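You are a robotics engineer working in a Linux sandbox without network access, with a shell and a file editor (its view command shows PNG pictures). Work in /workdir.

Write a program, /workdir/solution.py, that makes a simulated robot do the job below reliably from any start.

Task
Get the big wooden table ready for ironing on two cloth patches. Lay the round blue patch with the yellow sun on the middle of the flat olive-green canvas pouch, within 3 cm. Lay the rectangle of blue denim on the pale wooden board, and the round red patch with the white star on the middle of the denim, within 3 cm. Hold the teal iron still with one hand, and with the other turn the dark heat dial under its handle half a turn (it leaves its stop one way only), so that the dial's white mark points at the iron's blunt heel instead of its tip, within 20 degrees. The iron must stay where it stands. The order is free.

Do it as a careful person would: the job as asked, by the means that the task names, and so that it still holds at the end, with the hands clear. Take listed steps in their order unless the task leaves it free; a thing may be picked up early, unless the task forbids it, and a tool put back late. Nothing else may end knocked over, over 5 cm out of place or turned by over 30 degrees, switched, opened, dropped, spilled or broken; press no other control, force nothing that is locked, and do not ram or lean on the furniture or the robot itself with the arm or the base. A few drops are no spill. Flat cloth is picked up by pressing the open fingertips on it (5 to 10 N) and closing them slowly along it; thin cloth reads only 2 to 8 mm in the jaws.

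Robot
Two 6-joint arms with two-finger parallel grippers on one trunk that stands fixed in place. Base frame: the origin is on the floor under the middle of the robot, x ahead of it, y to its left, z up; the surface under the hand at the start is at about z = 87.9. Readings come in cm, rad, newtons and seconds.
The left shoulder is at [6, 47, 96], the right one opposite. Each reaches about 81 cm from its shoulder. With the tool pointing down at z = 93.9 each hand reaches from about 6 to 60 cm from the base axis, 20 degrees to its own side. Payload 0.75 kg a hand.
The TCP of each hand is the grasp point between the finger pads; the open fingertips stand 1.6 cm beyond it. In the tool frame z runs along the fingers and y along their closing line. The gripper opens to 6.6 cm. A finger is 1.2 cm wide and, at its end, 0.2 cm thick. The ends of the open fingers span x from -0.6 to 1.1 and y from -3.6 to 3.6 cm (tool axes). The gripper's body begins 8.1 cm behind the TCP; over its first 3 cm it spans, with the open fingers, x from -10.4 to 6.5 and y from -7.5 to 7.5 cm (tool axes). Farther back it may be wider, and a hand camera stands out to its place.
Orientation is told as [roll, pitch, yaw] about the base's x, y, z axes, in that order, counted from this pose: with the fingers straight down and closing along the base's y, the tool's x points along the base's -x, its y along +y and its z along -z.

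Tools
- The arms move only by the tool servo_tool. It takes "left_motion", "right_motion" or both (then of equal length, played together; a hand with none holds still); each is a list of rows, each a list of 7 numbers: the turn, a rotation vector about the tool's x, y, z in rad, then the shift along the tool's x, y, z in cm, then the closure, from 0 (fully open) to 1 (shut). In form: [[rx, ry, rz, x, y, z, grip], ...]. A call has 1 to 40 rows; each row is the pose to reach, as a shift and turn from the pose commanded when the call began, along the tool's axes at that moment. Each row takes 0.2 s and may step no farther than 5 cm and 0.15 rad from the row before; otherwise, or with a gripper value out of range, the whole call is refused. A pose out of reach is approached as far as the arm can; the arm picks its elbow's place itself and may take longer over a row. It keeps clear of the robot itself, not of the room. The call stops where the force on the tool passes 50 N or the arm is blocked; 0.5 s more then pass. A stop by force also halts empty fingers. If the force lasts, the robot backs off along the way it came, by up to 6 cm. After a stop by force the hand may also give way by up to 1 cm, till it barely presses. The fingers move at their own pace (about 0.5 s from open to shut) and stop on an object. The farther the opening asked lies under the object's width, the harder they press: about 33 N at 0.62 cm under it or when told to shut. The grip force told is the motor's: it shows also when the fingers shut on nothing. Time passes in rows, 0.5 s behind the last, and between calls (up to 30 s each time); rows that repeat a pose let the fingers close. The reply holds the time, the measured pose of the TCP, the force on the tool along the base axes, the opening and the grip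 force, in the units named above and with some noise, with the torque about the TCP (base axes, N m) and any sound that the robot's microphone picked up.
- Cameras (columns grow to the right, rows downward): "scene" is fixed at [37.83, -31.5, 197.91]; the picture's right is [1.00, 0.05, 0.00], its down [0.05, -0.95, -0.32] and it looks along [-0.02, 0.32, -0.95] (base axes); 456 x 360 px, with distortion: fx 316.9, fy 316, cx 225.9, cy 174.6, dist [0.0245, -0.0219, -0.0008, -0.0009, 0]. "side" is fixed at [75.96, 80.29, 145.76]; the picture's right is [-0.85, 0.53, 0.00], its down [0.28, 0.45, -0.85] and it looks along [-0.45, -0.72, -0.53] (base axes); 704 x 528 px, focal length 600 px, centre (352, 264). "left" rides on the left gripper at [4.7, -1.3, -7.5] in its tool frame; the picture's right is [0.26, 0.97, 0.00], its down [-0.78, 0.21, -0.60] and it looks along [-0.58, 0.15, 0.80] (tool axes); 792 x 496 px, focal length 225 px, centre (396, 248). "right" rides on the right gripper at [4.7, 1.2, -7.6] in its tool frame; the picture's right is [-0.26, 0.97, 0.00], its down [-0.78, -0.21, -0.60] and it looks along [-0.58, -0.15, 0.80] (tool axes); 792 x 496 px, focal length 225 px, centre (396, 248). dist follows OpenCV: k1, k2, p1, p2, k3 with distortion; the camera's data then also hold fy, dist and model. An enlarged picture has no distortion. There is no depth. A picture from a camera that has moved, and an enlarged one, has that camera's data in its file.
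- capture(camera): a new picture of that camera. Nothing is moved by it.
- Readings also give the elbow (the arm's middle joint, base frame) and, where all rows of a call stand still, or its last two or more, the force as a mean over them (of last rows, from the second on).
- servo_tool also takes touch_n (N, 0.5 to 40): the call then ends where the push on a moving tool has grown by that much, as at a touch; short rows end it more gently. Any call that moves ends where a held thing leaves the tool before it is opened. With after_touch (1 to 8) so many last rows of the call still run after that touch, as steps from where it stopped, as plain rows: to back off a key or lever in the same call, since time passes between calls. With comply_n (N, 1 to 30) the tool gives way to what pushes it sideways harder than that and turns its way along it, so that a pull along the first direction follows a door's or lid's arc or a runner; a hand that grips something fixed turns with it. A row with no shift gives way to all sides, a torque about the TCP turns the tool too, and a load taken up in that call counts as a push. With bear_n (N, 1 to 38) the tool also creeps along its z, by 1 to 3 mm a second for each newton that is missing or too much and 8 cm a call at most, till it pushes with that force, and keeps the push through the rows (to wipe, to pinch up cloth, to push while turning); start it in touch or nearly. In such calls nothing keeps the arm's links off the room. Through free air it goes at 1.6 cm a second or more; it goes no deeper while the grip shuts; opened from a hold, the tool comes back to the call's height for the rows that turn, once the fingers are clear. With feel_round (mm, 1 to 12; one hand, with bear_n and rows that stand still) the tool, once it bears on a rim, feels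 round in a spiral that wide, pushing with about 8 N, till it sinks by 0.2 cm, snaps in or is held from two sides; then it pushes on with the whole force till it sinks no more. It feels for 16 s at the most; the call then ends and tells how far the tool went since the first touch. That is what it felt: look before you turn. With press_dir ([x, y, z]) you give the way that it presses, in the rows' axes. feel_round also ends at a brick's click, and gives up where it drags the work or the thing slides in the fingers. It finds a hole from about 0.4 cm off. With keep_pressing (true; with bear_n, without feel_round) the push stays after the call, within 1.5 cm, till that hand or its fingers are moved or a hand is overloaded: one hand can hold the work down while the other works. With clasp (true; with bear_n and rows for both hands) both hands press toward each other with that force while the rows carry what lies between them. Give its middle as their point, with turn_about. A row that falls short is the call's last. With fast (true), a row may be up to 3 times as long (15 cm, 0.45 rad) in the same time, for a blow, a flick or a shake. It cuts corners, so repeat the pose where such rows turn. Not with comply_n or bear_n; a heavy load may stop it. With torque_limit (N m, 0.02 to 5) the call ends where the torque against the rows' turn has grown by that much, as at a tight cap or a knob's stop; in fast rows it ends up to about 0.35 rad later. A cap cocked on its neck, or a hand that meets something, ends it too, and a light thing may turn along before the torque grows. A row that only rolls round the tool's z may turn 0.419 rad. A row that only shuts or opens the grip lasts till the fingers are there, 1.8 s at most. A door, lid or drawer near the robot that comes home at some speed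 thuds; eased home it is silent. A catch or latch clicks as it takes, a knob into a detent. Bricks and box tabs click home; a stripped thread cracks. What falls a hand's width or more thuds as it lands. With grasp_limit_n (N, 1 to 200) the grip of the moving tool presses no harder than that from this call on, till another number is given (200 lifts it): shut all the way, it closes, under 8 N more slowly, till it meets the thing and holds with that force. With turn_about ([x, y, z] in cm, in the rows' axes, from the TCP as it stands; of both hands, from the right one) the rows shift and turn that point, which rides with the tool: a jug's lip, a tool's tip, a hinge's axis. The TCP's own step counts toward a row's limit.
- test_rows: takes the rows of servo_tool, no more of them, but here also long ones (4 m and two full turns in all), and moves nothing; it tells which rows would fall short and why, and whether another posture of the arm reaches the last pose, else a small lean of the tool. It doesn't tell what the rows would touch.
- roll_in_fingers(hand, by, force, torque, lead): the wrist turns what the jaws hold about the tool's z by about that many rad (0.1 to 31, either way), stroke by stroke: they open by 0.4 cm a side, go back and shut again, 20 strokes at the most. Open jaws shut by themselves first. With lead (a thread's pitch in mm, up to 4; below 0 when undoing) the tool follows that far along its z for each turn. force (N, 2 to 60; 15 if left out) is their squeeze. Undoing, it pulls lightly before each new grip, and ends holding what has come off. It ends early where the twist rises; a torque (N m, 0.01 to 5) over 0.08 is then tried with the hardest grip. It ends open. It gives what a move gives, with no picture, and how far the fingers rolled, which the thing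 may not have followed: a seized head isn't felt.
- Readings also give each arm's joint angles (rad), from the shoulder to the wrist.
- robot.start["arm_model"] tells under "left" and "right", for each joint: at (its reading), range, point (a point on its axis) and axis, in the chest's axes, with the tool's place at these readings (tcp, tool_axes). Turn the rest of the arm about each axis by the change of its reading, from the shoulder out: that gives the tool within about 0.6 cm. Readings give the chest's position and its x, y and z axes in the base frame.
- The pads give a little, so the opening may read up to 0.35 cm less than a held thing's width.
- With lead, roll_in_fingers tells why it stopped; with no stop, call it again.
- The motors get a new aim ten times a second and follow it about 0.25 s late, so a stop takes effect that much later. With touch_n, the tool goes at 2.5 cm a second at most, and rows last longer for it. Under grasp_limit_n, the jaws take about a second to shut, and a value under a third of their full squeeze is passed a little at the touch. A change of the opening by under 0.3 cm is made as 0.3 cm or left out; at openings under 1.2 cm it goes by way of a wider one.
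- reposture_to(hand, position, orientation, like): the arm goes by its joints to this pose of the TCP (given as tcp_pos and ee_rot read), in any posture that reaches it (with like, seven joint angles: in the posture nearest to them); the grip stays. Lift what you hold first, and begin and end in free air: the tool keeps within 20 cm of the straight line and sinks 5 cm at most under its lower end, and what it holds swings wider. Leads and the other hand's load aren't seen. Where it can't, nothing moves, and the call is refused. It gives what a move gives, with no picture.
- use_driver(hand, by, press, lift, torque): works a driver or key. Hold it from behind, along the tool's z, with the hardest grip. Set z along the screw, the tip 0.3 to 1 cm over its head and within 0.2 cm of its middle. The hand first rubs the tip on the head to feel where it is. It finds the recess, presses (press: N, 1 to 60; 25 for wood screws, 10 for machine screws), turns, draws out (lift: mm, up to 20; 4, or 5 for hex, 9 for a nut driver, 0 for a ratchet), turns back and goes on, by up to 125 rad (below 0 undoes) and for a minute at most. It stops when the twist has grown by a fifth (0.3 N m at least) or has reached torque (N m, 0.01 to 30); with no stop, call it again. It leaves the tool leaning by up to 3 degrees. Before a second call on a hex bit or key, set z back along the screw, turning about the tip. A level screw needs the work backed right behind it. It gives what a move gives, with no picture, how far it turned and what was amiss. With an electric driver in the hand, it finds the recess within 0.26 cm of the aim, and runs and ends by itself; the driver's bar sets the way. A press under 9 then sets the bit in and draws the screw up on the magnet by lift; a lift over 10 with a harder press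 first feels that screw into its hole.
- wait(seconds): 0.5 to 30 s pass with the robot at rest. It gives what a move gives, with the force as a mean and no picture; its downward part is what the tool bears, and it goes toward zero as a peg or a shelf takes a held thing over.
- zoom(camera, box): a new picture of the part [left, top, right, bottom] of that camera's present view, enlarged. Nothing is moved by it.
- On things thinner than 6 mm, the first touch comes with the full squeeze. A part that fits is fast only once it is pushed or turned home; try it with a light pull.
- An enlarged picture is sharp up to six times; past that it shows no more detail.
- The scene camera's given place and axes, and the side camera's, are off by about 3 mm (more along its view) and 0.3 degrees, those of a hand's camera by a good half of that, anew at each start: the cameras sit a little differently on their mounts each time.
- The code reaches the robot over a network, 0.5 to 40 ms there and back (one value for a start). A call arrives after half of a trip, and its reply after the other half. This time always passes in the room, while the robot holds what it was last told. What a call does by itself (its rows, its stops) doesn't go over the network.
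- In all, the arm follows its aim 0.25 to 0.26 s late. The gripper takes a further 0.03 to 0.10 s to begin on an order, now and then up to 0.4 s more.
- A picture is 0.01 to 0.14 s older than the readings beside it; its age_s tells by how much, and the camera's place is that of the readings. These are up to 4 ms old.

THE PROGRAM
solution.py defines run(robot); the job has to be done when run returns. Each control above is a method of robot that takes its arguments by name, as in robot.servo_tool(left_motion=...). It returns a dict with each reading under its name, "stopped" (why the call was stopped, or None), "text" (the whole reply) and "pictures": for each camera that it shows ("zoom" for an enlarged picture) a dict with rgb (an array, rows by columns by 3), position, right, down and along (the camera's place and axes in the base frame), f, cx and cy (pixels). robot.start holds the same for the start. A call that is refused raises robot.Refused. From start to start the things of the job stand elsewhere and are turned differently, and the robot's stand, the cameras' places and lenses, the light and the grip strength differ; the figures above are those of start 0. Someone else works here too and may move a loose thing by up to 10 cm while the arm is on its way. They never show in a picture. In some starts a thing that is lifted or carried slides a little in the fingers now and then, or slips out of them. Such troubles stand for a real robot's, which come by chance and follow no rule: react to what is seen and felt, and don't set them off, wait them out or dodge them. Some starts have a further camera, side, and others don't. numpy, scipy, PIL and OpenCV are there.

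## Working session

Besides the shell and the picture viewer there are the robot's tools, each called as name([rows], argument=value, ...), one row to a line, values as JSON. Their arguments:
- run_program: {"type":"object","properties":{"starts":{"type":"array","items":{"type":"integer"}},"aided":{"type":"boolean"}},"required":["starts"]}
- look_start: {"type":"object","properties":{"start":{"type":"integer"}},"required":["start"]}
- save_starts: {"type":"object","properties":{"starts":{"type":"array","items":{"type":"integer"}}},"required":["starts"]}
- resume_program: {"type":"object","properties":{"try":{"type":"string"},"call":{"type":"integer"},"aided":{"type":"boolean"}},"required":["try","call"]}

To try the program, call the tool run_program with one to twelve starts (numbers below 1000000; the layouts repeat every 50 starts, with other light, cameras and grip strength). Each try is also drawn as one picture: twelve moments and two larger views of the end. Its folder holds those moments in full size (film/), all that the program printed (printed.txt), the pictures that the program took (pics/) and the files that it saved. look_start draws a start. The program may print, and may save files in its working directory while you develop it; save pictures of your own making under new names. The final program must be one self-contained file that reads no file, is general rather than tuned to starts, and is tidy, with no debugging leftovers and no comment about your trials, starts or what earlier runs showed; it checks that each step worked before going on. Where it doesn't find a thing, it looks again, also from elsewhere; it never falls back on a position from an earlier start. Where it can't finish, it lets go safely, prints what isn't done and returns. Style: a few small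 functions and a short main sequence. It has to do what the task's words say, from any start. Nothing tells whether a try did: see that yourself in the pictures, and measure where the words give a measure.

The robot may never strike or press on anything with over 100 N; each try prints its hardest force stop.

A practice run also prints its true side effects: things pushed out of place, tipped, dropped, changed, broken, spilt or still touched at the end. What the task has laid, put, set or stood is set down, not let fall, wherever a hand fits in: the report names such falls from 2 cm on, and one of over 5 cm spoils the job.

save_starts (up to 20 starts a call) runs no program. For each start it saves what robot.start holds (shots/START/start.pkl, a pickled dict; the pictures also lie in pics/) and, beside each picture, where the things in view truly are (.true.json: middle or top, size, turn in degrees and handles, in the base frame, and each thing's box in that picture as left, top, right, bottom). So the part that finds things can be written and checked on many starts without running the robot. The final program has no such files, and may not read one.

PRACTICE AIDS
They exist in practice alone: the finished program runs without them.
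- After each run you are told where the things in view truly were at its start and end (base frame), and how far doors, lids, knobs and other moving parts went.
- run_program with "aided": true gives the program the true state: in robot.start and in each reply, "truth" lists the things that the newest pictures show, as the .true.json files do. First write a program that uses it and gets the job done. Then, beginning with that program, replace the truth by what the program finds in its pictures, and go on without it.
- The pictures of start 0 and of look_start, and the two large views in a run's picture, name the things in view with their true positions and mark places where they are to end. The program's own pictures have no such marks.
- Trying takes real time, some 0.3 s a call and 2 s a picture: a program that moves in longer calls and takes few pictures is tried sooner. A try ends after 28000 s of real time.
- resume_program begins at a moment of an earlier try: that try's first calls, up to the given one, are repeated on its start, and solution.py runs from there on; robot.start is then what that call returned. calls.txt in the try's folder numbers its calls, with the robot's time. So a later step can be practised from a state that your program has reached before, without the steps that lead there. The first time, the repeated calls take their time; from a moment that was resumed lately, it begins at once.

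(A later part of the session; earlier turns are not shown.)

```bash
cd /workdir; ls; wc -l src/*; cat dev/mk; cat src/a_geometry.py src/b_vision.py
```

```text
__pycache__
dev
pics
runs
shots
solution.py
src
start0
  220 src/a_geometry.py
  234 src/b_vision.py
  195 src/c_arm.py
  186 src/d_work.py
  139 src/e_slide.py
  130 src/f_lay.py
  117 src/g_dial.py
   60 src/h_main.py
 1281 total
#!/bin/bash
cd /workdir; if [ -z "$1" ]; then cat src/*.py > solution.py; else cat src/*.py dev/aid.py dev/dbg.py dev/$1.py > solution.py; fi; python3 -m py_compile solution.py && wc -l solution.py
"""Lay out two patches and a piece of denim for ironing, and turn the iron's heat dial.

Lengths are in cm, angles in rad, and poses are 4 x 4 matrices in the base frame.
"""
import copy
import itertools

import cv2
import numpy as np
from numpy.linalg import inv, norm
from scipy.optimize import linprog
from scipy.spatial import ConvexHull
from scipy.spatial.transform import Rotation


class Setback(Exception):
    """A step did not go as it should and has to be started again."""


class Moved(Setback):
    """A thing is not where it was last seen."""


# ---------------------------------------------------------------- geometry

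UP = np.array([0.0, 0.0, 1.0])


def about_y(angle):
    c, s = np.cos(angle), np.sin(angle)
    return np.array([[c, 0, s], [0, 1, 0], [-s, 0, c]])


def about_z(angle):
    c, s = np.cos(angle), np.sin(angle)
    return np.array([[c, -s, 0], [s, c, 0], [0, 0, 1]])


def toward(heading):
    return about_z(heading)[:, 0]


def heading_of(vector):
    return np.arctan2(vector[1], vector[0])


def wrapped(angle, period=2 * np.pi):
    return (angle + period / 2) % period - period / 2


def frame(axes, at, point=(0, 0, 0)):
    """The pose with these axes that has its own `point` at `at`."""
    pose = np.eye(4)
    pose[:3, :3], pose[:3, 3] = axes, at - axes @ point
    return pose


def shifted(pose, by):
    return frame(pose[:3, :3], pose[:3, 3] + by)


def placed(pose, points):
    return np.asarray(points) @ pose[:3, :3].T + pose[:3, 3]


def turn_of(pose):
    return Rotation.from_matrix(pose[:3, :3]).as_rotvec()


def way(start, end):
    """How far apart two poses are; a turn counts as the way that it makes the wrist go."""
    return max(norm((end - start)[:3, 3]), 18 * norm(turn_of(inv(start) @ end)))


def between(start, end, share, point=(0, 0, 0)):
    """A pose on the way between two others, on which their `point` goes straight."""
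    turn = Rotation.from_rotvec(share * turn_of(inv(start) @ end)).as_matrix()
    return frame(start[:3, :3] @ turn, placed(start + share * (end - start), point), point)


def eased(count):
    """Shares of a way that begins and ends slowly."""
    return (1 - np.cos(np.pi * np.arange(1, count + 1) / count)) / 2


# ---------------------------------------------------------------- the things

def ring(radius, z, x=0.0, y=0.0):
    return np.array([radius * toward(a) + (x, y, z) for a in np.arange(24) * np.pi / 12])


def ball(radius, z=0.0, x=0.0):
    return np.vstack([ring(radius * np.cos(a), z + radius * np.sin(a), x) for a in np.linspace(-1.5, 1.5, 9)])


def slab(length, width, *heights):
    return np.array(list(itertools.product((-length / 2, length / 2), (-width / 2, width / 2), heights)))


DIAL_X, DIAL_FOOT, DIAL_TOP = 1.5, 7.55, 8.3
HANDLE = np.array([(1.96, 6.3, -6.95), (1.74, 10.9, -5.8), (1.46, 12.6, -4.3),
                   (1.33, 13.3, 8.6), (1.65, 10.9, 11.6), (1.92, 7.6, 11.9)])  # radius, z, x


def iron_parts():
    """The iron's convex parts with their colours; its x runs from the tip to the heel."""
    half = np.array([(-13.8, 0, 1.5), (-12.1, 1.25, 0.75), (-6.7, 3.15, 0.75), (-1.6, 4.35, 0.55), (4, 5.4, 0.8),
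                     (9, 5.7, 0.55), (14.1, 5.5, 1.45), (-12, 0, 4.5), (-8, 2.1, 4), (-2, 3.7, 4.55),
                     (14, 5.15, 4.85), (-8, 0, 7.5), (0.4, 1.7, 7.6), (2.2, 3.25, 6.85), (13.55, 4.1, 7.1)])
    knots = [ring(*HANDLE[0]), *(ball(*knot) for knot in HANDLE[1:-1]), ring(*HANDLE[-1])]
    parts = [("teal", [half, half * (1, -1, 1)]),
             ("dark", [ring(2.03, DIAL_FOOT, DIAL_X), ring(1.93, DIAL_TOP - 0.1, DIAL_X)])]
    parts += [("white", pair) for pair in zip(knots, knots[1:])]
    parts += [("dark", [ring(0.55, 13.7, -4, y), ring(0.55, 14.5, -4, y)]) for y in (-0.83, 0.83)]
    return [(colour, np.vstack(points)) for colour, points in parts]


PATCH_RADIUS = 3.6
DISC = np.vstack([ring(PATCH_RADIUS - 0.1, 0.03), ring(PATCH_RADIUS, 0.15), ring(PATCH_RADIUS - 0.1, 0.3)])
SHAPES = {
    "iron": iron_parts(),
    "pouch": [("olive", np.vstack([ball(0.8) + corner for corner in slab(15.4, 10.4, 0.8, 1.2)]))],
    "board": [("pale", slab(24, 14, 1.95, 2))],
    "denim": [("blue", slab(11, 8.5, 0, 0.3))],
    "blue patch": [("blue", DISC)],
    "red patch": [("red", DISC)],
}
BASES = {"blue patch": ("pouch",), "denim": ("board",), "red patch": ("board", "denim")}  # from the bottom up
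HULLS = {name: [ConvexHull(points).equations for _, points in parts] for name, parts in SHAPES.items()}
FOOTPRINTS = {name: ConvexHull(parts[0][1][:, :2]) for name, parts in SHAPES.items()}

# Mixes of a view's channels in which each colour stands out from what lies round it.
TINTS = {"blue": (-1, 0, 1, 0), "red": (1, -1, 0, 0), "olive": (-1.6, 1.6, -0.6, 0), "pale": (-1.6, 3, -1.1, 0),
         "teal": (-1.6, 1.6, 0, 0), "white": (0.7, -0.3, 0.9, 0), "dark": (-1, 0.4, 0, 0), "wood": (0, 0, 0, 1)}


def outside(planes, points):
    """How far the points lie outside a convex hull, given by its planes."""
    return (points @ planes[:, :-1].T + planes[:, -1]).max(-1)


class Thing:
    """Something of known shape, with the middle of its foot `at` and its length along `yaw`, tilted by a matrix."""

    def __init__(self, name, at, yaw, tilt=np.eye(3)):
        self.name, self.at, self.yaw, self.tilt = name, np.array(at, float), yaw, tilt
        self.match = self.seen = 0.0

    @property
    def pose(self):
        return frame(self.tilt @ about_z(self.yaw), self.at)

    @property
    def corners(self):
        return placed(self.pose, np.vstack([points for _, points in SHAPES[self.name]]))

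    @property
    def top(self):
        return np.r_[self.at[:2], self.corners[:, 2].max()]

    @property
    def rim(self):
        return placed(self.pose, [self.extents(self.yaw + a)[0] * toward(a) for a in np.arange(60) * np.pi / 30])

    def beyond_rim(self, points):
        """How far the points lie outside it, seen from above."""
        return outside(FOOTPRINTS[self.name].equations, placed(inv(self.pose), points)[..., :2])

    def extents(self, heading):
        """How far from its middle its rim and its farthest corner lie along a heading."""
        footprint, along = FOOTPRINTS[self.name], toward(heading - self.yaw)[:2]
        return 1 / max(footprint.equations[:, :2] @ along / -footprint.equations[:, 2]), max(footprint.points @ along)

    def distance(self, points):
        return np.min([outside(hull, placed(inv(self.pose), points)) for hull in HULLS[self.name]], axis=0)

    def outline(self, view):
        """Points on its outline in a view, with their outward normals in the picture and their tints."""
        parts = [(colour, placed(self.pose, corners)) for colour, corners in SHAPES[self.name]]
        hulls = [ConvexHull(view.project(corners), qhull_options="QJ") for _, corners in parts]
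        found = []
        for i, ((colour, corners), hull) in enumerate(zip(parts, hulls)):
            loop = np.r_[hull.vertices, hull.vertices[0]]
            sides = np.diff(hull.points[loop], axis=0)
            lengths = np.clip(norm(sides, axis=1), 1e-9, 600)
            marks = np.arange(0, lengths.sum(), 4)
            k, share = np.divmod(np.interp(marks, np.r_[0, lengths.cumsum()], np.arange(len(loop))), 1)
            k = np.minimum(k.astype(int), len(sides) - 1)
            first, second = corners[loop[k]], corners[loop[k + 1]]
            points = first + share[:, None] * (second - first)
            normals = sides[k, ::-1] * (1, -1) / (norm(sides[k], axis=1, keepdims=True) + 1e-9)
            keep = np.minimum(view.depth(first), view.depth(second)) > 1
            for j, (other_colour, _) in enumerate(parts):
                if j > i or (j < i and other_colour == colour):
                    keep &= outside(hulls[j].equations, view.project(points) + normals) > 0
            found.append((points[keep], normals[keep], np.tile(TINTS[colour], (keep.sum(), 1))))
        return [np.vstack(column) for column in zip(*found)]


class Table(Thing):
    """The table top: `at` lies on its near edge and `yaw` points across it."""

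    def beyond_rim(self, points):
        return (self.at - points) @ toward(self.yaw)

    def distance(self, points):
        return np.maximum(points[..., 2] - self.at[2], self.beyond_rim(points))

    def outline(self, view):
        points = placed(self.pose, np.outer(np.arange(-55, 55, 0.35), (0, 1, 0)))
        points = points[view.depth(points) > 3]
        marks = norm(np.diff(view.project(points), axis=0), axis=1).cumsum() // 4
        points = points[np.unique(marks, return_index=True)[1]]
        along, inward = (view.project(points + toward(self.yaw + a) / 10) - view.project(points)
                         for a in (np.pi / 2, 0))
        normals = along[:, ::-1] * (1, -1) / norm(along, axis=1, keepdims=True)
        normals *= -np.sign((normals * inward).sum(1, keepdims=True))
        return points, normals, np.tile(TINTS["wood"], (len(points), 1))


# ---------------------------------------------------------------- seeing

CELL = 0.35
GRID = np.dstack(np.meshgrid(np.arange(10, 82, CELL), np.arange(-70, 76, CELL), indexing="ij"))
CONTRASTS = {"iron": 0.4, "pouch": 0.3, "board": 0.15, "denim": 0.4, "blue patch": 0.3, "red patch": 0.2}
LEAST_MATCHES = {"iron": 0.55, "pouch": 0.62, "board": 0.7, "denim": 0.72, "blue patch": 0.7, "red patch": 0.7}


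class View:
    """A picture, as log red, log green, log blue and warmth, with the pose of its camera."""

    def __init__(self, picture):
        axes = np.array([picture["right"], picture["down"], picture["along"]]).T
        self.pose = frame(axes, np.array(picture["position"]))
        self.focal = np.array([picture["f"], picture.get("fy", picture["f"])])
        self.centre = np.array([picture["cx"], picture["cy"]]) - 0.5
        rgb = picture["rgb"]
        self.size = np.array(rgb.shape[1::-1])
        if "dist" in picture:
            lens = np.r_[np.c_[np.diag(self.focal), self.centre], [[0, 0, 1]]]
            rgb = cv2.undistort(rgb, lens, np.array(picture["dist"], float))
        rgb = cv2.GaussianBlur(np.float32(rgb), (0, 0), 0.7)
        warmth = 1.25 * rgb[..., 0] - np.minimum(rgb[..., 2], 160)  # high on wood, and on glare
        self.channels = np.dstack([np.log(rgb + 25), warmth / 200])
        top = rgb.max(2)
        black = np.float32((top < 85) & (top - rgb.min(2) < 10 + 0.2 * top))
        self.hidden = cv2.morphologyEx(black, cv2.MORPH_OPEN, np.ones((9, 9)))  # by the robot

    def depth(self, points):
        return (points - self.pose[:3, 3]) @ self.pose[:3, 2]

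    def project(self, points):
        local = placed(inv(self.pose), points)
        return local[..., :2] / np.maximum(local[..., 2:], 0.5) * self.focal + self.centre

    def colour(self, pixels):
        return cv2.remap(self.channels, np.float32(pixels), None, cv2.INTER_LINEAR, borderMode=cv2.BORDER_REPLICATE)

    def shows(self, pixels):
        """Whether the pixels lie in the picture and are not hidden."""
        return cv2.remap(self.hidden, np.float32(pixels), None, cv2.INTER_LINEAR, borderValue=1) < 0.3

    def without(self, bodies):
        """The same view, in which what these convex bodies cover counts as hidden."""
        view = copy.copy(self)
        view.hidden = self.hidden.copy()
        for corners in bodies:
            cv2.fillConvexPoly(view.hidden, cv2.convexHull(np.int32(self.project(corners).round())), 1)
        return view

    def box_round(self, points):
        """The part of the picture that holds the points, or None where they lie outside it."""
        pixels = self.project(points)
        low, high = np.clip([pixels.min(0), pixels.max(0)], 0, self.size).astype(int)
        return [*low.tolist(), *high.tolist()] if min(high - low) >= 16 else None


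def edges(view, thing, reach):
    """The outline's visible points and normals, with the offset and weight of an edge within `reach` pixels."""
    points, normals, tints = thing.outline(view)
    thing.match = thing.seen = 0.0
    if not len(points):
        return points, normals, np.zeros(0), np.zeros(0)
    steps, spacing = np.linspace(-1.4 * reach, 1.4 * reach, 29, retstep=True)
    pixels = view.project(points)[:, None] + steps[:, None] * normals[:, None]
    along = normals[:, None, ::-1] * (1, -1)
    shade = np.mean([(view.colour(pixels + k * along) * tints[:, None]).sum(2) for k in (-1.3, 0, 1.3)], axis=0)
    window = np.ones((1, 9), np.uint8)
    if isinstance(thing, Table):  # the robot's own stand may lie right behind the table's edge
        window[:, 2:] = 0
    seen = cv2.erode(np.uint8(view.shows(pixels)), window)
    if thing.name == "denim" and seen.any():  # edges between quite other colours do not count
        shade = np.maximum(shade, np.percentile(shade[seen > 0], 85) - 0.6)
    drop = cv2.filter2D(shade, -1, np.array([[1, 2, 3, 3, 0, -3, -3, -2, -1]]) / 9)
    k = (drop * seen)[:, 4:-4].argmax(1) + 4
    before, peak, after = (drop[np.arange(len(k)), k + d] for d in (-1, 0, 1))
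    offsets = steps[k] + spacing * np.clip((before - after) / (2 * (before - 2 * peak + after) - 1e-9), -1, 1)
    seen = seen[:, 14] > 0
    good = seen & (peak >= np.maximum(before, after)) & (peak > 0.03)
    thing.seen = seen.mean()
    near = abs(offsets) < np.maximum(reach / 2, 0.13 * view.focal[0] / view.depth(points))
    thing.match = (good & near).sum() / max(seen.sum(), 1)
    return points[seen], normals[seen], offsets[seen], (good * np.minimum(peak / 0.12, 1))[seen]


def fit(view, things, reaches, plays, camera_play=(1e-6, 1e-6), nudge=np.zeros(6)):
    """Move the things and the camera, each within its play, till the outlines lie on the picture's edges.

    The camera begins `nudge` plays off its place. Returns a score for how much of the outlines has found an edge.
    """
    def move(step):
        view.pose = frame(Rotation.from_rotvec(step[3:6]).as_matrix() @ view.pose[:3, :3], view.pose[:3, 3] + step[:3])
        for thing, (x, y, yaw) in zip(things, step[6:].reshape(-1, 3)):
            thing.at, thing.yaw = thing.at + (x, y, 0), thing.yaw + yaw

    play = np.r_[np.repeat(camera_play, 3), np.outer(plays, (1, 1, 0.1)).ravel()]
    total = play * np.r_[nudge, np.zeros(3 * len(things))]
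    move(total)
    for reach in reaches:
        axes, eye = view.pose[:3, :3], view.pose[:3, 3]
        past_iron = view.without(thing.corners for thing in things if thing.name == "iron")
        equations = []
        for i, thing in enumerate(things):
            points, normals, offsets, weights = edges(view if thing.name == "iron" else past_iron, thing, reach)
            local = (points - eye) @ axes
            gain = normals * view.focal / local[:, 2:]
            gain = np.c_[gain, -(gain * local[:, :2]).sum(1) / local[:, 2]] @ axes.T
            rows = np.zeros((len(points), len(play)))
            rows[:, :6] = -np.c_[gain, np.cross(points - eye, gain)]
            rows[:, 6 + 3 * i:9 + 3 * i] = np.c_[gain[:, :2], np.cross(points - thing.at, gain)[:, 2]]
            equations.append((rows, offsets, weights, np.full(len(rows), i)))
        rows, offsets, weights, owners = (np.concatenate(column) for column in zip(*equations))
        step = np.zeros(len(play))
        for scale in reach * np.array([2, 1, 0.5, 0.3, 0.3]):
            trust = weights / (1 + ((offsets - rows @ step) / scale) ** 2) ** 2 / (reach / 2) ** 2
            step = np.linalg.solve(rows.T * trust @ rows + np.diag(play ** -2),
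                                   rows.T * trust @ offsets - total / play ** 2)
        total += step
        move(step)
    return np.maximum(np.bincount(owners, trust * (reach / 2) ** 2 - 0.3), 0).sum() - 3 * norm(total / play) ** 2


def fit_hand_view(view, things, plays, doubt):
    """The camera's pose and copies of the things, from the best of wide and narrow fits with different beginnings.

    The doubt, up to 1, tells how far off the camera's pose may be.
    """
    beginnings = [(np.zeros(6), skipped) for skipped in (0, 2, 4)]
    beginnings += [(size * axis, 2) for size in (1.8, -1.8) for axis in np.eye(3, 6)]
    if doubt == 1:
        beginnings += [(size * axis, 0) for size in (2.5, -2.5) for axis in np.eye(6)]
    reaches, fits = (60, 45, 30, 20, 12, 7, 4, 4), []
    for nudge, skipped in beginnings:
        camera, *copies = map(copy.copy, (view, *things))
        score = fit(camera, copies, reaches[skipped:], plays, (0.8 * doubt, 0.035 * doubt), nudge)
        fits.append((score, camera.pose, copies))
    return max(fits, key=lambda found: found[0])[1:]


def fit_close_up(view, thing):
    """A copy of the thing, from the best of fits that begin at its place and round it."""
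    reaches = view.focal[0] / view.depth(thing.at) * np.array([1.5, 1.2, 1, 0.8, 0.8])
    copies = [Thing(thing.name, thing.at + by, thing.yaw, thing.tilt) for by in (0, *ring(1.2, 0)[::4])]
    return max(copies, key=lambda found: fit(view, [found], reaches, [2]))


def is_plain_to_see(view, thing):
    """Whether a fitted thing has found its outline, and a patch also the emblem in its middle."""
    rings = view.colour(view.project(placed(thing.pose, [ring(0.5, 0.3), ring(2.2, 0.3)])))
    middle, field = np.median(rings @ TINTS[SHAPES[thing.name][0][0]], axis=1)
    has_outline = thing.match > LEAST_MATCHES[thing.name] and thing.seen > 0.4
    return has_outline and (field - middle > 0.22 or not thing.name.endswith("patch"))


def from_above(view, colour, height):
    """The picture's tint on GRID at a height, and where it is seen."""
    pixels = view.project(np.dstack([GRID, np.full(GRID.shape[:2], height)]))
    return view.colour(pixels) @ np.float32(TINTS[colour]), np.float32(view.shows(pixels))


def stencils(name, yaw):
    """The cells just inside a thing's rim, and the cells that have another colour."""
    half = int((norm(SHAPES[name][0][1][:, :2], axis=1).max() + 2) / CELL)
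    axis = np.arange(-half, half + 1) * CELL
    beyond = Thing(name, (0, 0, 0), yaw).beyond_rim(np.dstack(np.meshgrid(axis, axis, 0, indexing="ij")))
    inner, outer = beyond < 0, (beyond >= 0) & (beyond < 1.6)
    if name != "iron":
        inner &= beyond > -2.2
    if name.endswith("patch"):
        outer |= beyond < -2.6
    return np.float32(inner / inner.sum()), np.float32(outer / outer.sum())


def candidates(view, name, table_height, count=4):
    """The likeliest places of a thing in a view."""
    colour, corners = SHAPES[name][0]
    shade, seen = from_above(view, colour, table_height + corners[:, 2].mean())

    def statistics(stencil):
        share, first, second = (cv2.filter2D(seen * shade ** k, -1, stencil, borderType=0) for k in range(3))
        share = np.maximum(share, 1e-3)
        return share, first / share, np.maximum(second / share - (first / share) ** 2, 0)

    def score(yaw):
        (seen_in, mean_in, spread_in), (seen_out, mean_out, spread_out) = map(statistics, stencils(name, yaw))
        step = mean_in - mean_out
        clearness = step / np.sqrt(step ** 2 + 2 * (spread_in + spread_out) + CONTRASTS[name] ** 2 / 4)
        return clearness * np.clip(np.minimum(seen_out + 0.2, seen_in) / 0.7, 0, 1)

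    yaws = np.radians(np.arange(0, 360 if name == "iron" else 1 if name.endswith("patch") else 180, 7.5))
    scores, found = np.array([score(yaw) for yaw in yaws]), []
    for _ in range(count):
        k, i, j = np.unravel_index(scores.argmax(), scores.shape)
        found.append(Thing(name, (*GRID[i, j], table_height), yaws[k]))
        alike = (np.cos(yaws - yaws[k]) > 0) | (name != "iron")  # the iron may stand there the other way round
        scores[alike[:, None, None] & (norm(GRID - GRID[i, j], axis=2) < 6)] = -1
    return found


def find_table(view, height):
    """The long straight line ahead of the robot at which the wood begins."""
    shade, _ = from_above(view, "wood", height)
    rise = np.clip(cv2.filter2D(shade, -1, np.array([[-1, -1, -1, 0, 1, 1, 1]]).T / 3), -0.3, 0.6)
    columns = np.flatnonzero(abs(GRID[0, :, 1]) < 55)

    def strength(line):
        row, yaw = line
        rows = np.round(row - np.tan(yaw) * GRID[0, columns, 1] / CELL).astype(int)
        return rise[np.clip(rows, 0, len(rise) - 1), columns].mean()

    row, yaw = max(itertools.product(range(len(rise) // 2), np.arange(-0.3, 0.3, 0.005)), key=strength)
    table = Table("table", (GRID[row, 0, 0], 0, height), yaw)
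    fit(view, [table], (4, 3, 3), [1])
    return table


def dial_of(iron):
    return placed(iron.pose, (DIAL_X, 0, DIAL_TOP + 0.1))


def mark_turn(view, iron, expected):
    """How far the dial's mark is turned clockwise from the iron's tip, or None. Unlike glare, it has sharp sides."""
    turns = np.radians(np.arange(-16, 290, 2))

    def brightness(aside):
        bar = np.linspace((0.9, aside, 0), (1.55, aside, 0), 9)
        bars = np.array([dial_of(iron) + bar @ about_z(iron.yaw + np.pi - turn).T for turn in turns])
        return view.colour(view.project(bars))[..., 0].mean(1)

    bends = abs(np.diff([brightness(aside) for aside in np.linspace(-0.32, 0.32, 17)], 2, axis=0))
    sharpness = np.hanning(17)[1:-1] @ bends / (1 + (turns - expected) ** 2)
    return turns[sharpness.argmax()] if sharpness.max() > 0.42 else None
```

```bash
cd /workdir; cat src/c_arm.py src/d_work.py
```

```text
# ---------------------------------------------------------------- the arms

UPPER_ARM, UPPER_ARM_LEAN, FOREARM, HAND = 30.587, 0.196, 30.0, 19.97
# The joints' ranges, less the postures with a straight elbow or wrist.
LOWEST = np.array([-3.0, -1.8, 0.5, -3.0, 0.15, -3.0])
HIGHEST = np.array([3.0, 1.2, 2.95, 3.0, 2.15, 3.0])
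# How far the six joints' readings and the shoulder's x, y and z in the survey are apt to be off.
DOUBTS = np.array([0.02, 0.02, 0.02, 0.04, 0.04, 0.04, 0.6, 0.6, 0.6])
OPEN, THINNEST = 6.6, 0.08  # what the jaws read when open, and at the least when they hold something
TIPS = np.array([0, 0, 1.6])
CAMERA = np.array([4.7, 0, -7.5])
# Balls (x, y, z, radius) that fill half a finger, counted from its pad, the rest of the hand and the shoulder.
FINGER_BALLS = np.array([(0.4, 0.1, 1.4, 0.2), (0.6, 0.5, 0, 0.5), (1.1, 1.3, -1.7, 0.55), (1.3, 0.9, -2.4, 0.55),
                         (1.6, 2.1, -3.3, 0.55), (2.1, 2.2, -4.8, 0.55), (1.2, 1.8, -6.3, 1.1)])
HAND_BALLS = np.array([*((0, y, -8.7, 2.2) for y in (-6, -3, 0, 3, 6)), (5.3, -1, -8.3, 1.6), (5.3, 1, -8.3, 1.6),
                       (-9.2, -1.2, -12.3, 3.2), (-9.2, 1.2, -12.3, 3.2),
                       *((0, 0, z, 3.8) for z in (-12, -16, -20))])
SHOULDER_BALLS = np.array([(0, 0, 0, 7.5), (0, 0, -7, 7.5)])


def pointing(heading, dip=np.pi / 2, roll=0.0):
    """Tool axes with the fingers along `heading`, `dip` below level; unrolled, the camera is underneath."""
    return about_z(heading) @ about_y(np.pi / 2 + dip) @ about_z(roll)


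def gaps(balls, others):
    """How far each ball is from the nearest of the others."""
    apart = norm(balls[..., :, None, :3] - others[..., None, :, :3], axis=-1)
    return (apart - others[..., None, :, 3]).min(-1) - balls[..., 3]


class Arm:
    """One arm. Its joint angles and poses are the readings, put right by what the hand's camera has seen."""

    def __init__(self, robot, side):
        self.robot, self.side, self.reading = robot, side, robot.start
        self.sign = 1 if side == "left" else -1
        self.shoulder = np.array([6.0, 47.0 * self.sign, 96.0])
        self.offsets, self.last_seen = np.zeros(6), None
        self.leads = np.zeros(6)  # from -1 to 1: where each joint's command stands within its slack
        self.opening = OPEN
        self.loads = ()  # the room taken by what it has last gripped to carry, as corners in the tool's axes

    def read(self, name):
        return np.array(self.reading[f"{self.side}_{name}"])

    @property
    def joints(self):
        signs = (-self.sign, 1, 1, -self.sign, 1, -self.sign)
        return self.read("joint angles")[[0, 1, 3, 4, 5, 6]] * signs + self.offsets

    @property
    def read_pose(self):
        return frame(Rotation.from_euler("xyz", self.read("ee_rot")).as_matrix() @ pointing(0), self.read("tcp_pos"))

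    @property
    def pose(self):
        return self.forward(self.joints)

    @property
    def holds(self):
        return self.opening == 0 and self.read("finger_gap") > THINNEST and self.read("gripper_force") > 2

    def calibrate(self, seen):
        """Change the joints' offsets and the shoulder's place as little as explains where the hand is seen."""
        def change(pose):
            return np.r_[(pose - self.pose)[:3, 3], turn_of(pose @ inv(self.pose))]

        for _ in range(2):
            gains = np.array([change(self.forward(self.joints + step)) / 1e-4 for step in 1e-4 * np.eye(6)])
            gains = np.c_[gains.T, np.eye(6, 3)] * DOUBTS
            update = DOUBTS * (gains.T @ np.linalg.solve(gains @ gains.T + 1e-6 * np.eye(6), change(seen)))
            self.offsets, self.shoulder = self.offsets + update[:6], self.shoulder + update[6:]
        self.last_seen = seen

    def elbow(self, joints):
        return self.shoulder + UPPER_ARM * about_z(joints[0]) @ about_y(joints[1] + UPPER_ARM_LEAN) @ UP

    def forward(self, joints):
        waist, lift, bend, roll, pitch, spin = joints
        forearm = about_z(waist) @ about_y(lift + bend)
        hand = forearm @ about_z(roll) @ about_y(pitch) @ about_z(spin)
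        return frame(hand, self.elbow(joints) + (FOREARM * forearm + HAND * hand) @ UP)

    def inverse(self, pose):
        """The joint angles for a pose; beyond the arm's reach they have a straight elbow."""
        wrist = placed(pose, -HAND * UP) - self.shoulder
        fold = np.arccos(min((wrist @ wrist - UPPER_ARM ** 2 - FOREARM ** 2) / (2 * UPPER_ARM * FOREARM), 1))
        lift = np.arccos(wrist[2] / norm(wrist)) - np.arctan2(np.sin(fold), UPPER_ARM / FOREARM + np.cos(fold))
        rest = (about_z(heading_of(wrist)) @ about_y(lift + fold)).T @ pose[:3, :3]
        return np.array([heading_of(wrist), lift - UPPER_ARM_LEAN, fold + UPPER_ARM_LEAN, heading_of(rest[:, 2]),
                         np.arccos(np.clip(rest[2, 2], -1, 1)), np.arctan2(rest[2, 1], -rest[2, 0])])

    def balls(self, joints, opening=OPEN):
        """Balls that fill the hand and the forearm; the first eight are the fingers' ends."""
        pose = self.forward(joints)
        fingers = (FINGER_BALLS[:, None] + (0, opening / 2, 0, 0)) * [(x, y, 1, 1) for x in (1, -1) for y in (1, -1)]
        hand = np.r_[fingers.reshape(-1, 4), HAND_BALLS]
        forearm = np.linspace(placed(pose, -HAND * UP), self.elbow(joints), 7)
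        return np.r_[np.c_[placed(pose, hand[:, :3]), hand[:, 3]], np.c_[forearm, np.full(7, 3.3)]]

    def blinkers(self):
        """What stands before the hand's camera, as corners of convex bodies: the fingers and what they hold."""
        balls = self.balls(self.joints, self.read("finger_gap"))[:20, None]
        corners = balls[..., :3] + balls[..., 3:] * np.r_[np.eye(3), -np.eye(3)]
        held = [placed(self.pose, load) for load in self.loads if self.holds]
        return [np.vstack(corners[::2]), np.vstack(corners[1::2]), *held]

    def take_up_slack(self, path, pressing):
        """A joint that turns back stands still till its command has crossed the slack: add that to the path."""
        reach = norm((placed(self.pose, -HAND * UP) - self.shoulder)[:2])
        slack = np.array([2, 2 + 0.36 * reach, 8, 4, 4, 2]) / 1000
        first = self.leads
        for last, joints in zip([self.joints, *path], path):
            self.leads = np.clip(self.leads + (joints - last) / 0.002, -1, 1)
            if pressing:
                self.leads[1] = 1
            yield joints + slack * (self.leads - first)

    def play(self, path, openings=None, **options):
        """Go through a list of joint angles; a call that ends early or elsewhere is a setback."""
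        openings = np.broadcast_to(self.opening if openings is None else openings, len(path))
        marks = [(self.forward(self.joints - self.offsets), self.opening)]
        for joints, opening in zip(self.take_up_slack(path, "bear_n" in options), openings):
            last, pose = marks[-1][0], self.forward(joints - self.offsets)
            count = int(way(last, pose) / 2.6) + 1
            marks += [(between(last, pose, (k + 1) / count), opening) for k in range(count)]
        for first in range(0, len(marks) - 1, 40):
            (start, _), *part = marks[first:first + 41]
            steps = [(inv(start) @ pose, opening) for pose, opening in part]
            rows = np.array([[*turn_of(step), *step[:3, 3], 1 - opening / OPEN] for step, opening in steps])
            self.reading = self.robot.servo_tool(**{f"{self.side}_motion": rows.tolist()}, **options)
            end, self.opening = part[-1]
            if self.reading["stopped"] or way(self.forward(self.joints - self.offsets), end) > 5.5:
                raise Setback(f"the {self.side} arm was stopped: {self.reading['stopped'] or 'it fell short'}")

    def follow(self, poses, openings=None, **options):
        self.play([self.inverse(pose) for pose in poses], openings, **options)

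    def glide(self, pose, stride=1.5, point=(0, 0, 0), **options):
        """Take a point of the hand straight to where it is at a pose, by about `stride` a row."""
        shares = eased(int(way(self.pose, pose) / stride) + 2)
        self.follow([between(self.pose, pose, share, point) for share in shares], **options)

    def settle(self, pose):
        """Glide to a pose, and again while the soft joints rest a little off it."""
        for _ in range(3):
            self.glide(pose, stride=1.0)
            if not 0.2 < norm((pose - self.pose)[:3, 3]) < 2:
                break
        if way(self.pose, pose) > 1.3:
            raise Setback(f"the {self.side} hand did not get where it was sent")

    def lift_off(self, height):
        """Rise by the shoulder alone, so that fingertips that were pressing do not skid."""
        angle = height / norm((self.pose[:3, 3] - self.shoulder)[:2])
        self.play([self.joints - share * angle * np.eye(6)[1] for share in eased(5)])

    def sink_to(self, height):
        """Go down to a height by small steps. At a touch, take back the last one, which eases it without a rise."""
        friction = 9.0
        for _ in range(12):
            before = self.pose[2, 3]
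            if before < height + 0.05:
                break
            self.follow([shifted(self.pose, max(height - before, -0.2) * UP)] * 8)
            push = self.read("contact_force")[2]
            if push > friction + 3:
                self.leads = -self.leads
                self.follow([shifted(self.pose, 0.3 * UP)] * 3)
                break
            if self.pose[2, 3] < before - 0.1:
                friction = push

    def bearing(self, force):
        """The options with which a call presses down."""
        return {"bear_n": force, "press_dir": (-self.pose[2, :3]).tolist()}

    def touch_down(self, force):
        self.follow([self.pose] * 10, **self.bearing(force))

    def set_jaws(self, opening, rows=1, **options):
        self.follow([self.pose] * rows, np.linspace(self.opening, opening, rows + 1)[1:], **options)

    def grip(self, what, force, least, most, *loads):
        """Shut the jaws and check that they have met something of the right width."""
        self.loads = loads
        self.set_jaws(0, grasp_limit_n=force)
        self.check_grip(what, least, most)

    def check_grip(self, what, least, most):
        if not least <= self.read("finger_gap") <= most:
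            raise Setback(f"the {what} is not in the jaws, which read {self.read('finger_gap'):.1f} cm")


# ---------------------------------------------------------------- the workplace

NOMINAL_HEIGHT = 88.0  # the table's height in the survey; each hand's camera finds its own height above it


class Workplace:
    """Both arms and what is known of the things on the table."""

    def __init__(self, robot):
        self.robot = robot
        self.arms = [Arm(robot, "left"), Arm(robot, "right")]
        self.things = {"table": find_table(self.capture("scene"), NOMINAL_HEIGHT)}
        self.missing = list(SHAPES)
        self.dial_turn, self.mark_seen = 0.0, False
        self.nudges = {"pouch": [], "board": []}  # where the thing and this base under it were before each nudge

    def __getitem__(self, name):
        if name in self.missing:
            raise Setback(f"the {name} is nowhere to be seen")
        return self.things[name]

    def __delitem__(self, name):
        del self.things[name]
        self.missing.append(name)

    def capture(self, camera):
        return View(self.robot.capture(camera=camera)["pictures"][camera])

    def zoom(self, camera, box):
        return View(self.robot.zoom(camera=camera, box=box)["pictures"]["zoom"])

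    def survey(self):
        """Take the hands out of the way and find everything anew, if need be with the hands' cameras."""
        for arm in self.arms:
            self.park(arm)
        self.search_scene()
        for arm in self.arms:
            if self.missing:
                self.travel(arm, frame(pointing(0, 1.7), arm.shoulder + (25, -24 * arm.sign, 16)))
                self.search(self.look(arm), lambda box: self.hand_view(arm, box))
                self.park(arm)

    def search_scene(self):
        self.missing = ["table", *SHAPES]
        self.search(self.capture("scene"), lambda box: self.zoom("scene", box))

    def search(self, view, enlarge):
        """Look for the missing things, twice over, since one may only show when it is known what lies on it."""
        for name in 2 * self.missing:
            if name in self.missing and (thing := self.find(name, view, enlarge)):
                self.things[name] = thing
                self.missing.remove(name)

    def find(self, name, view, enlarge):
        """The thing where enlarged pictures of its likeliest places in a view show it best, or None."""
        if name == "table":
            table = find_table(view, NOMINAL_HEIGHT)
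            return table if table.match > 0.55 and table.seen > 0.3 else None
        covers = [thing.corners for thing in self.things.values() if name in BASES.get(thing.name, ())]
        found = []
        for guess in filter(None, (self.things.get(name), *candidates(view.without(covers), name, NOMINAL_HEIGHT))):
            box = view.box_round(placed(guess.pose, slab(*np.ptp(SHAPES[name][0][1], axis=0)[:2] + 8, 0, 8)))
            close_up = box and enlarge(box).without(covers)
            if close_up and is_plain_to_see(close_up, thing := self.fit_at_rest(close_up, guess)):
                found.append(thing)
                if thing.match > 0.85:
                    break
        return max(found, key=lambda thing: thing.match, default=None)

    def fit_at_rest(self, view, guess):
        """Fit a thing as it would lie there. At the very rim of another one it may lean on that or not."""
        def fitted(margin):
            thing = fit_close_up(view, self.rested(guess, view, margin))
            return fit_close_up(view, self.rested(thing, view, margin))

        if guess.name not in BASES:
            return fit_close_up(view, guess)
        return max(map(fitted, (-0.7, 0.3)), key=lambda thing: thing.match + thing.tilt[2, 2])

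    def rested(self, thing, view, margin):
        """A copy of a flat thing, tilted and moved along the line of sight to lie as low as it can."""
        at, sight = thing.at, view.pose[:3, 3] - thing.at
        spots = np.vstack(np.linspace(0, Thing(thing.name, (0, 0, 0), thing.yaw).rim, 15))
        bases = [self.things[name] for name in ("pouch", "board", *BASES[thing.name]) if name in self.things]
        for _ in range(4):
            ground = np.full(len(spots), NOMINAL_HEIGHT)
            for base in bases:
                ground = np.maximum(ground, base.top[2] * (base.beyond_rim(at + spots) < margin))
            rise_x, rise_y, height = linprog(UP, -spots - UP, -ground, bounds=(None, None)).x
            at = at + sight * (height - at[2]) / sight[2]
        return Thing(thing.name, at, thing.yaw, Rotation.from_rotvec((rise_y, -rise_x, 0)).as_matrix())

    def hand_view(self, arm, box=None):
        view = self.capture(arm.side) if box is None else self.zoom(arm.side, box)
        view.pose = arm.pose @ inv(arm.read_pose) @ view.pose
        return view.without(arm.blinkers())

    def look(self, arm, *targets, at_edge=False):
        """Put the hand's pose and the targets' places right by the hand's camera; other things are landmarks.

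        For work at the table's edge, that is put right as well.
        """
        view = self.hand_view(arm)
        mount = inv(view.pose) @ arm.pose
        things = [*targets, *(thing for thing in self.things.values() if thing not in targets)]
        plays = [1 if thing in targets else 0.3 for thing in things]
        guesses = [] if arm.last_seen is None else [(arm.pose, min(0.3 + way(arm.last_seen, arm.pose) / 50, 0.65))]
        for pose, doubt in (*guesses, (arm.read_pose, 1)):
            view.pose = pose @ inv(mount)
            view.pose, found = fit_hand_view(view, things, plays, doubt)
            if all(thing.match > (0.52 if thing.name == "iron" else 0.4) and thing.seen > 0.08
                   for thing in found[:len(targets)]):
                break
        else:
            raise Moved(f"the {things[0].name} is not where it was")
        for thing, fitted in zip(things, found):
            if thing in targets or (at_edge and thing.name == "table" and fitted.match > 0.4):
                thing.at, thing.yaw = fitted.at, fitted.yaw
        arm.calibrate(view.pose @ mount)
        return view

    def clearance(self, balls):
        """How far each ball is from the table and the things on it."""
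        return np.min([thing.distance(balls[..., :3]) for thing in self.things.values()], axis=0) - balls[..., 3]

    def ease(self, arm, *poses, opening=OPEN):
        """A score for how freely an arm can go through these poses; below 0 it cannot."""
        path = np.array([arm.inverse(pose) for pose in poses])
        leeway = np.minimum(path - LOWEST, HIGHEST - path).min()
        if leeway < 0 or abs(np.diff(path, axis=0)).max() > 2.5:
            return -np.inf
        balls = np.array([arm.balls(joints, opening)[8:] for joints in path])
        room = min(self.clearance(balls).min(), gaps(balls, SHOULDER_BALLS + np.r_[arm.shoulder, 0]).min())
        return min(room, 3) + 10 * min(leeway, 0.3) if room > 0.3 else -np.inf

    def travel(self, arm, pose, room=3.0):
        """Go to a pose by the joints, with the shoulder raised just enough to keep clear of everything."""
        start, end = arm.joints, arm.inverse(pose)
        other = next(other.balls(other.joints) for other in self.arms if other is not arm)

        def route(lift):
            shares = eased(int(max(abs(end - start).sum() / 0.09, 45 * lift)) + 3)[:, None]
            across = np.clip((shares - lift / 3) / (1 - 2 * lift / 3), 0, 1)
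            raised = np.minimum(3 * np.minimum(shares, 1 - shares), lift)
            return start + across * (end - start) - raised * np.eye(6)[1]

        def freedom(path):
            balls = np.array([arm.balls(joints) for joints in path])
            free = np.minimum(self.clearance(balls), gaps(balls, other)).min(1)
            return min(free.min(), room, 0.9 * free[0], 0.9 * free[-1])

        lift = max(np.arange(0, 0.8, 0.06), key=lambda lift: freedom(route(lift)) - lift)
        arm.play(route(lift))

    def approach(self, arm, thing, pose, offsets):
        """Come up to a pose that goes with a thing, by way of offsets from it, and look at each but the last."""
        relative = inv(thing.pose) @ pose
        self.travel(arm, shifted(pose, offsets[0]))
        for offset in offsets[1:]:
            self.look(arm, thing)
            arm.settle(shifted(thing.pose @ relative, offset))

    def withdraw(self, arm):
        """Let go what a hand holds, draw it back along its fingers and open it."""
        if arm.holds:
            arm.set_jaws(OPEN)
        if self.clearance(arm.balls(arm.joints)).min() < 4:
            arm.glide(shifted(arm.pose, -7 * arm.pose[:3, 2]), stride=0.8)
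        arm.set_jaws(OPEN)

    def park(self, arm):
        pose = frame(pointing(0.8 * arm.sign, 1.47), arm.shoulder + (16, 17 * arm.sign, 20))
        if norm((pose - arm.pose)[:3, 3]) > 4:
            self.travel(arm, pose)

    def arm_for(self, *things):
        return min(self.arms, key=lambda arm: max(norm(thing.at - arm.shoulder) for thing in things))


def best(options, score, what):
    scores = [score(option) for option in options]
    if max(scores, default=-np.inf) == -np.inf:
        raise Setback(f"there is no room or reach to {what}")
    return options[np.argmax(scores)]
```

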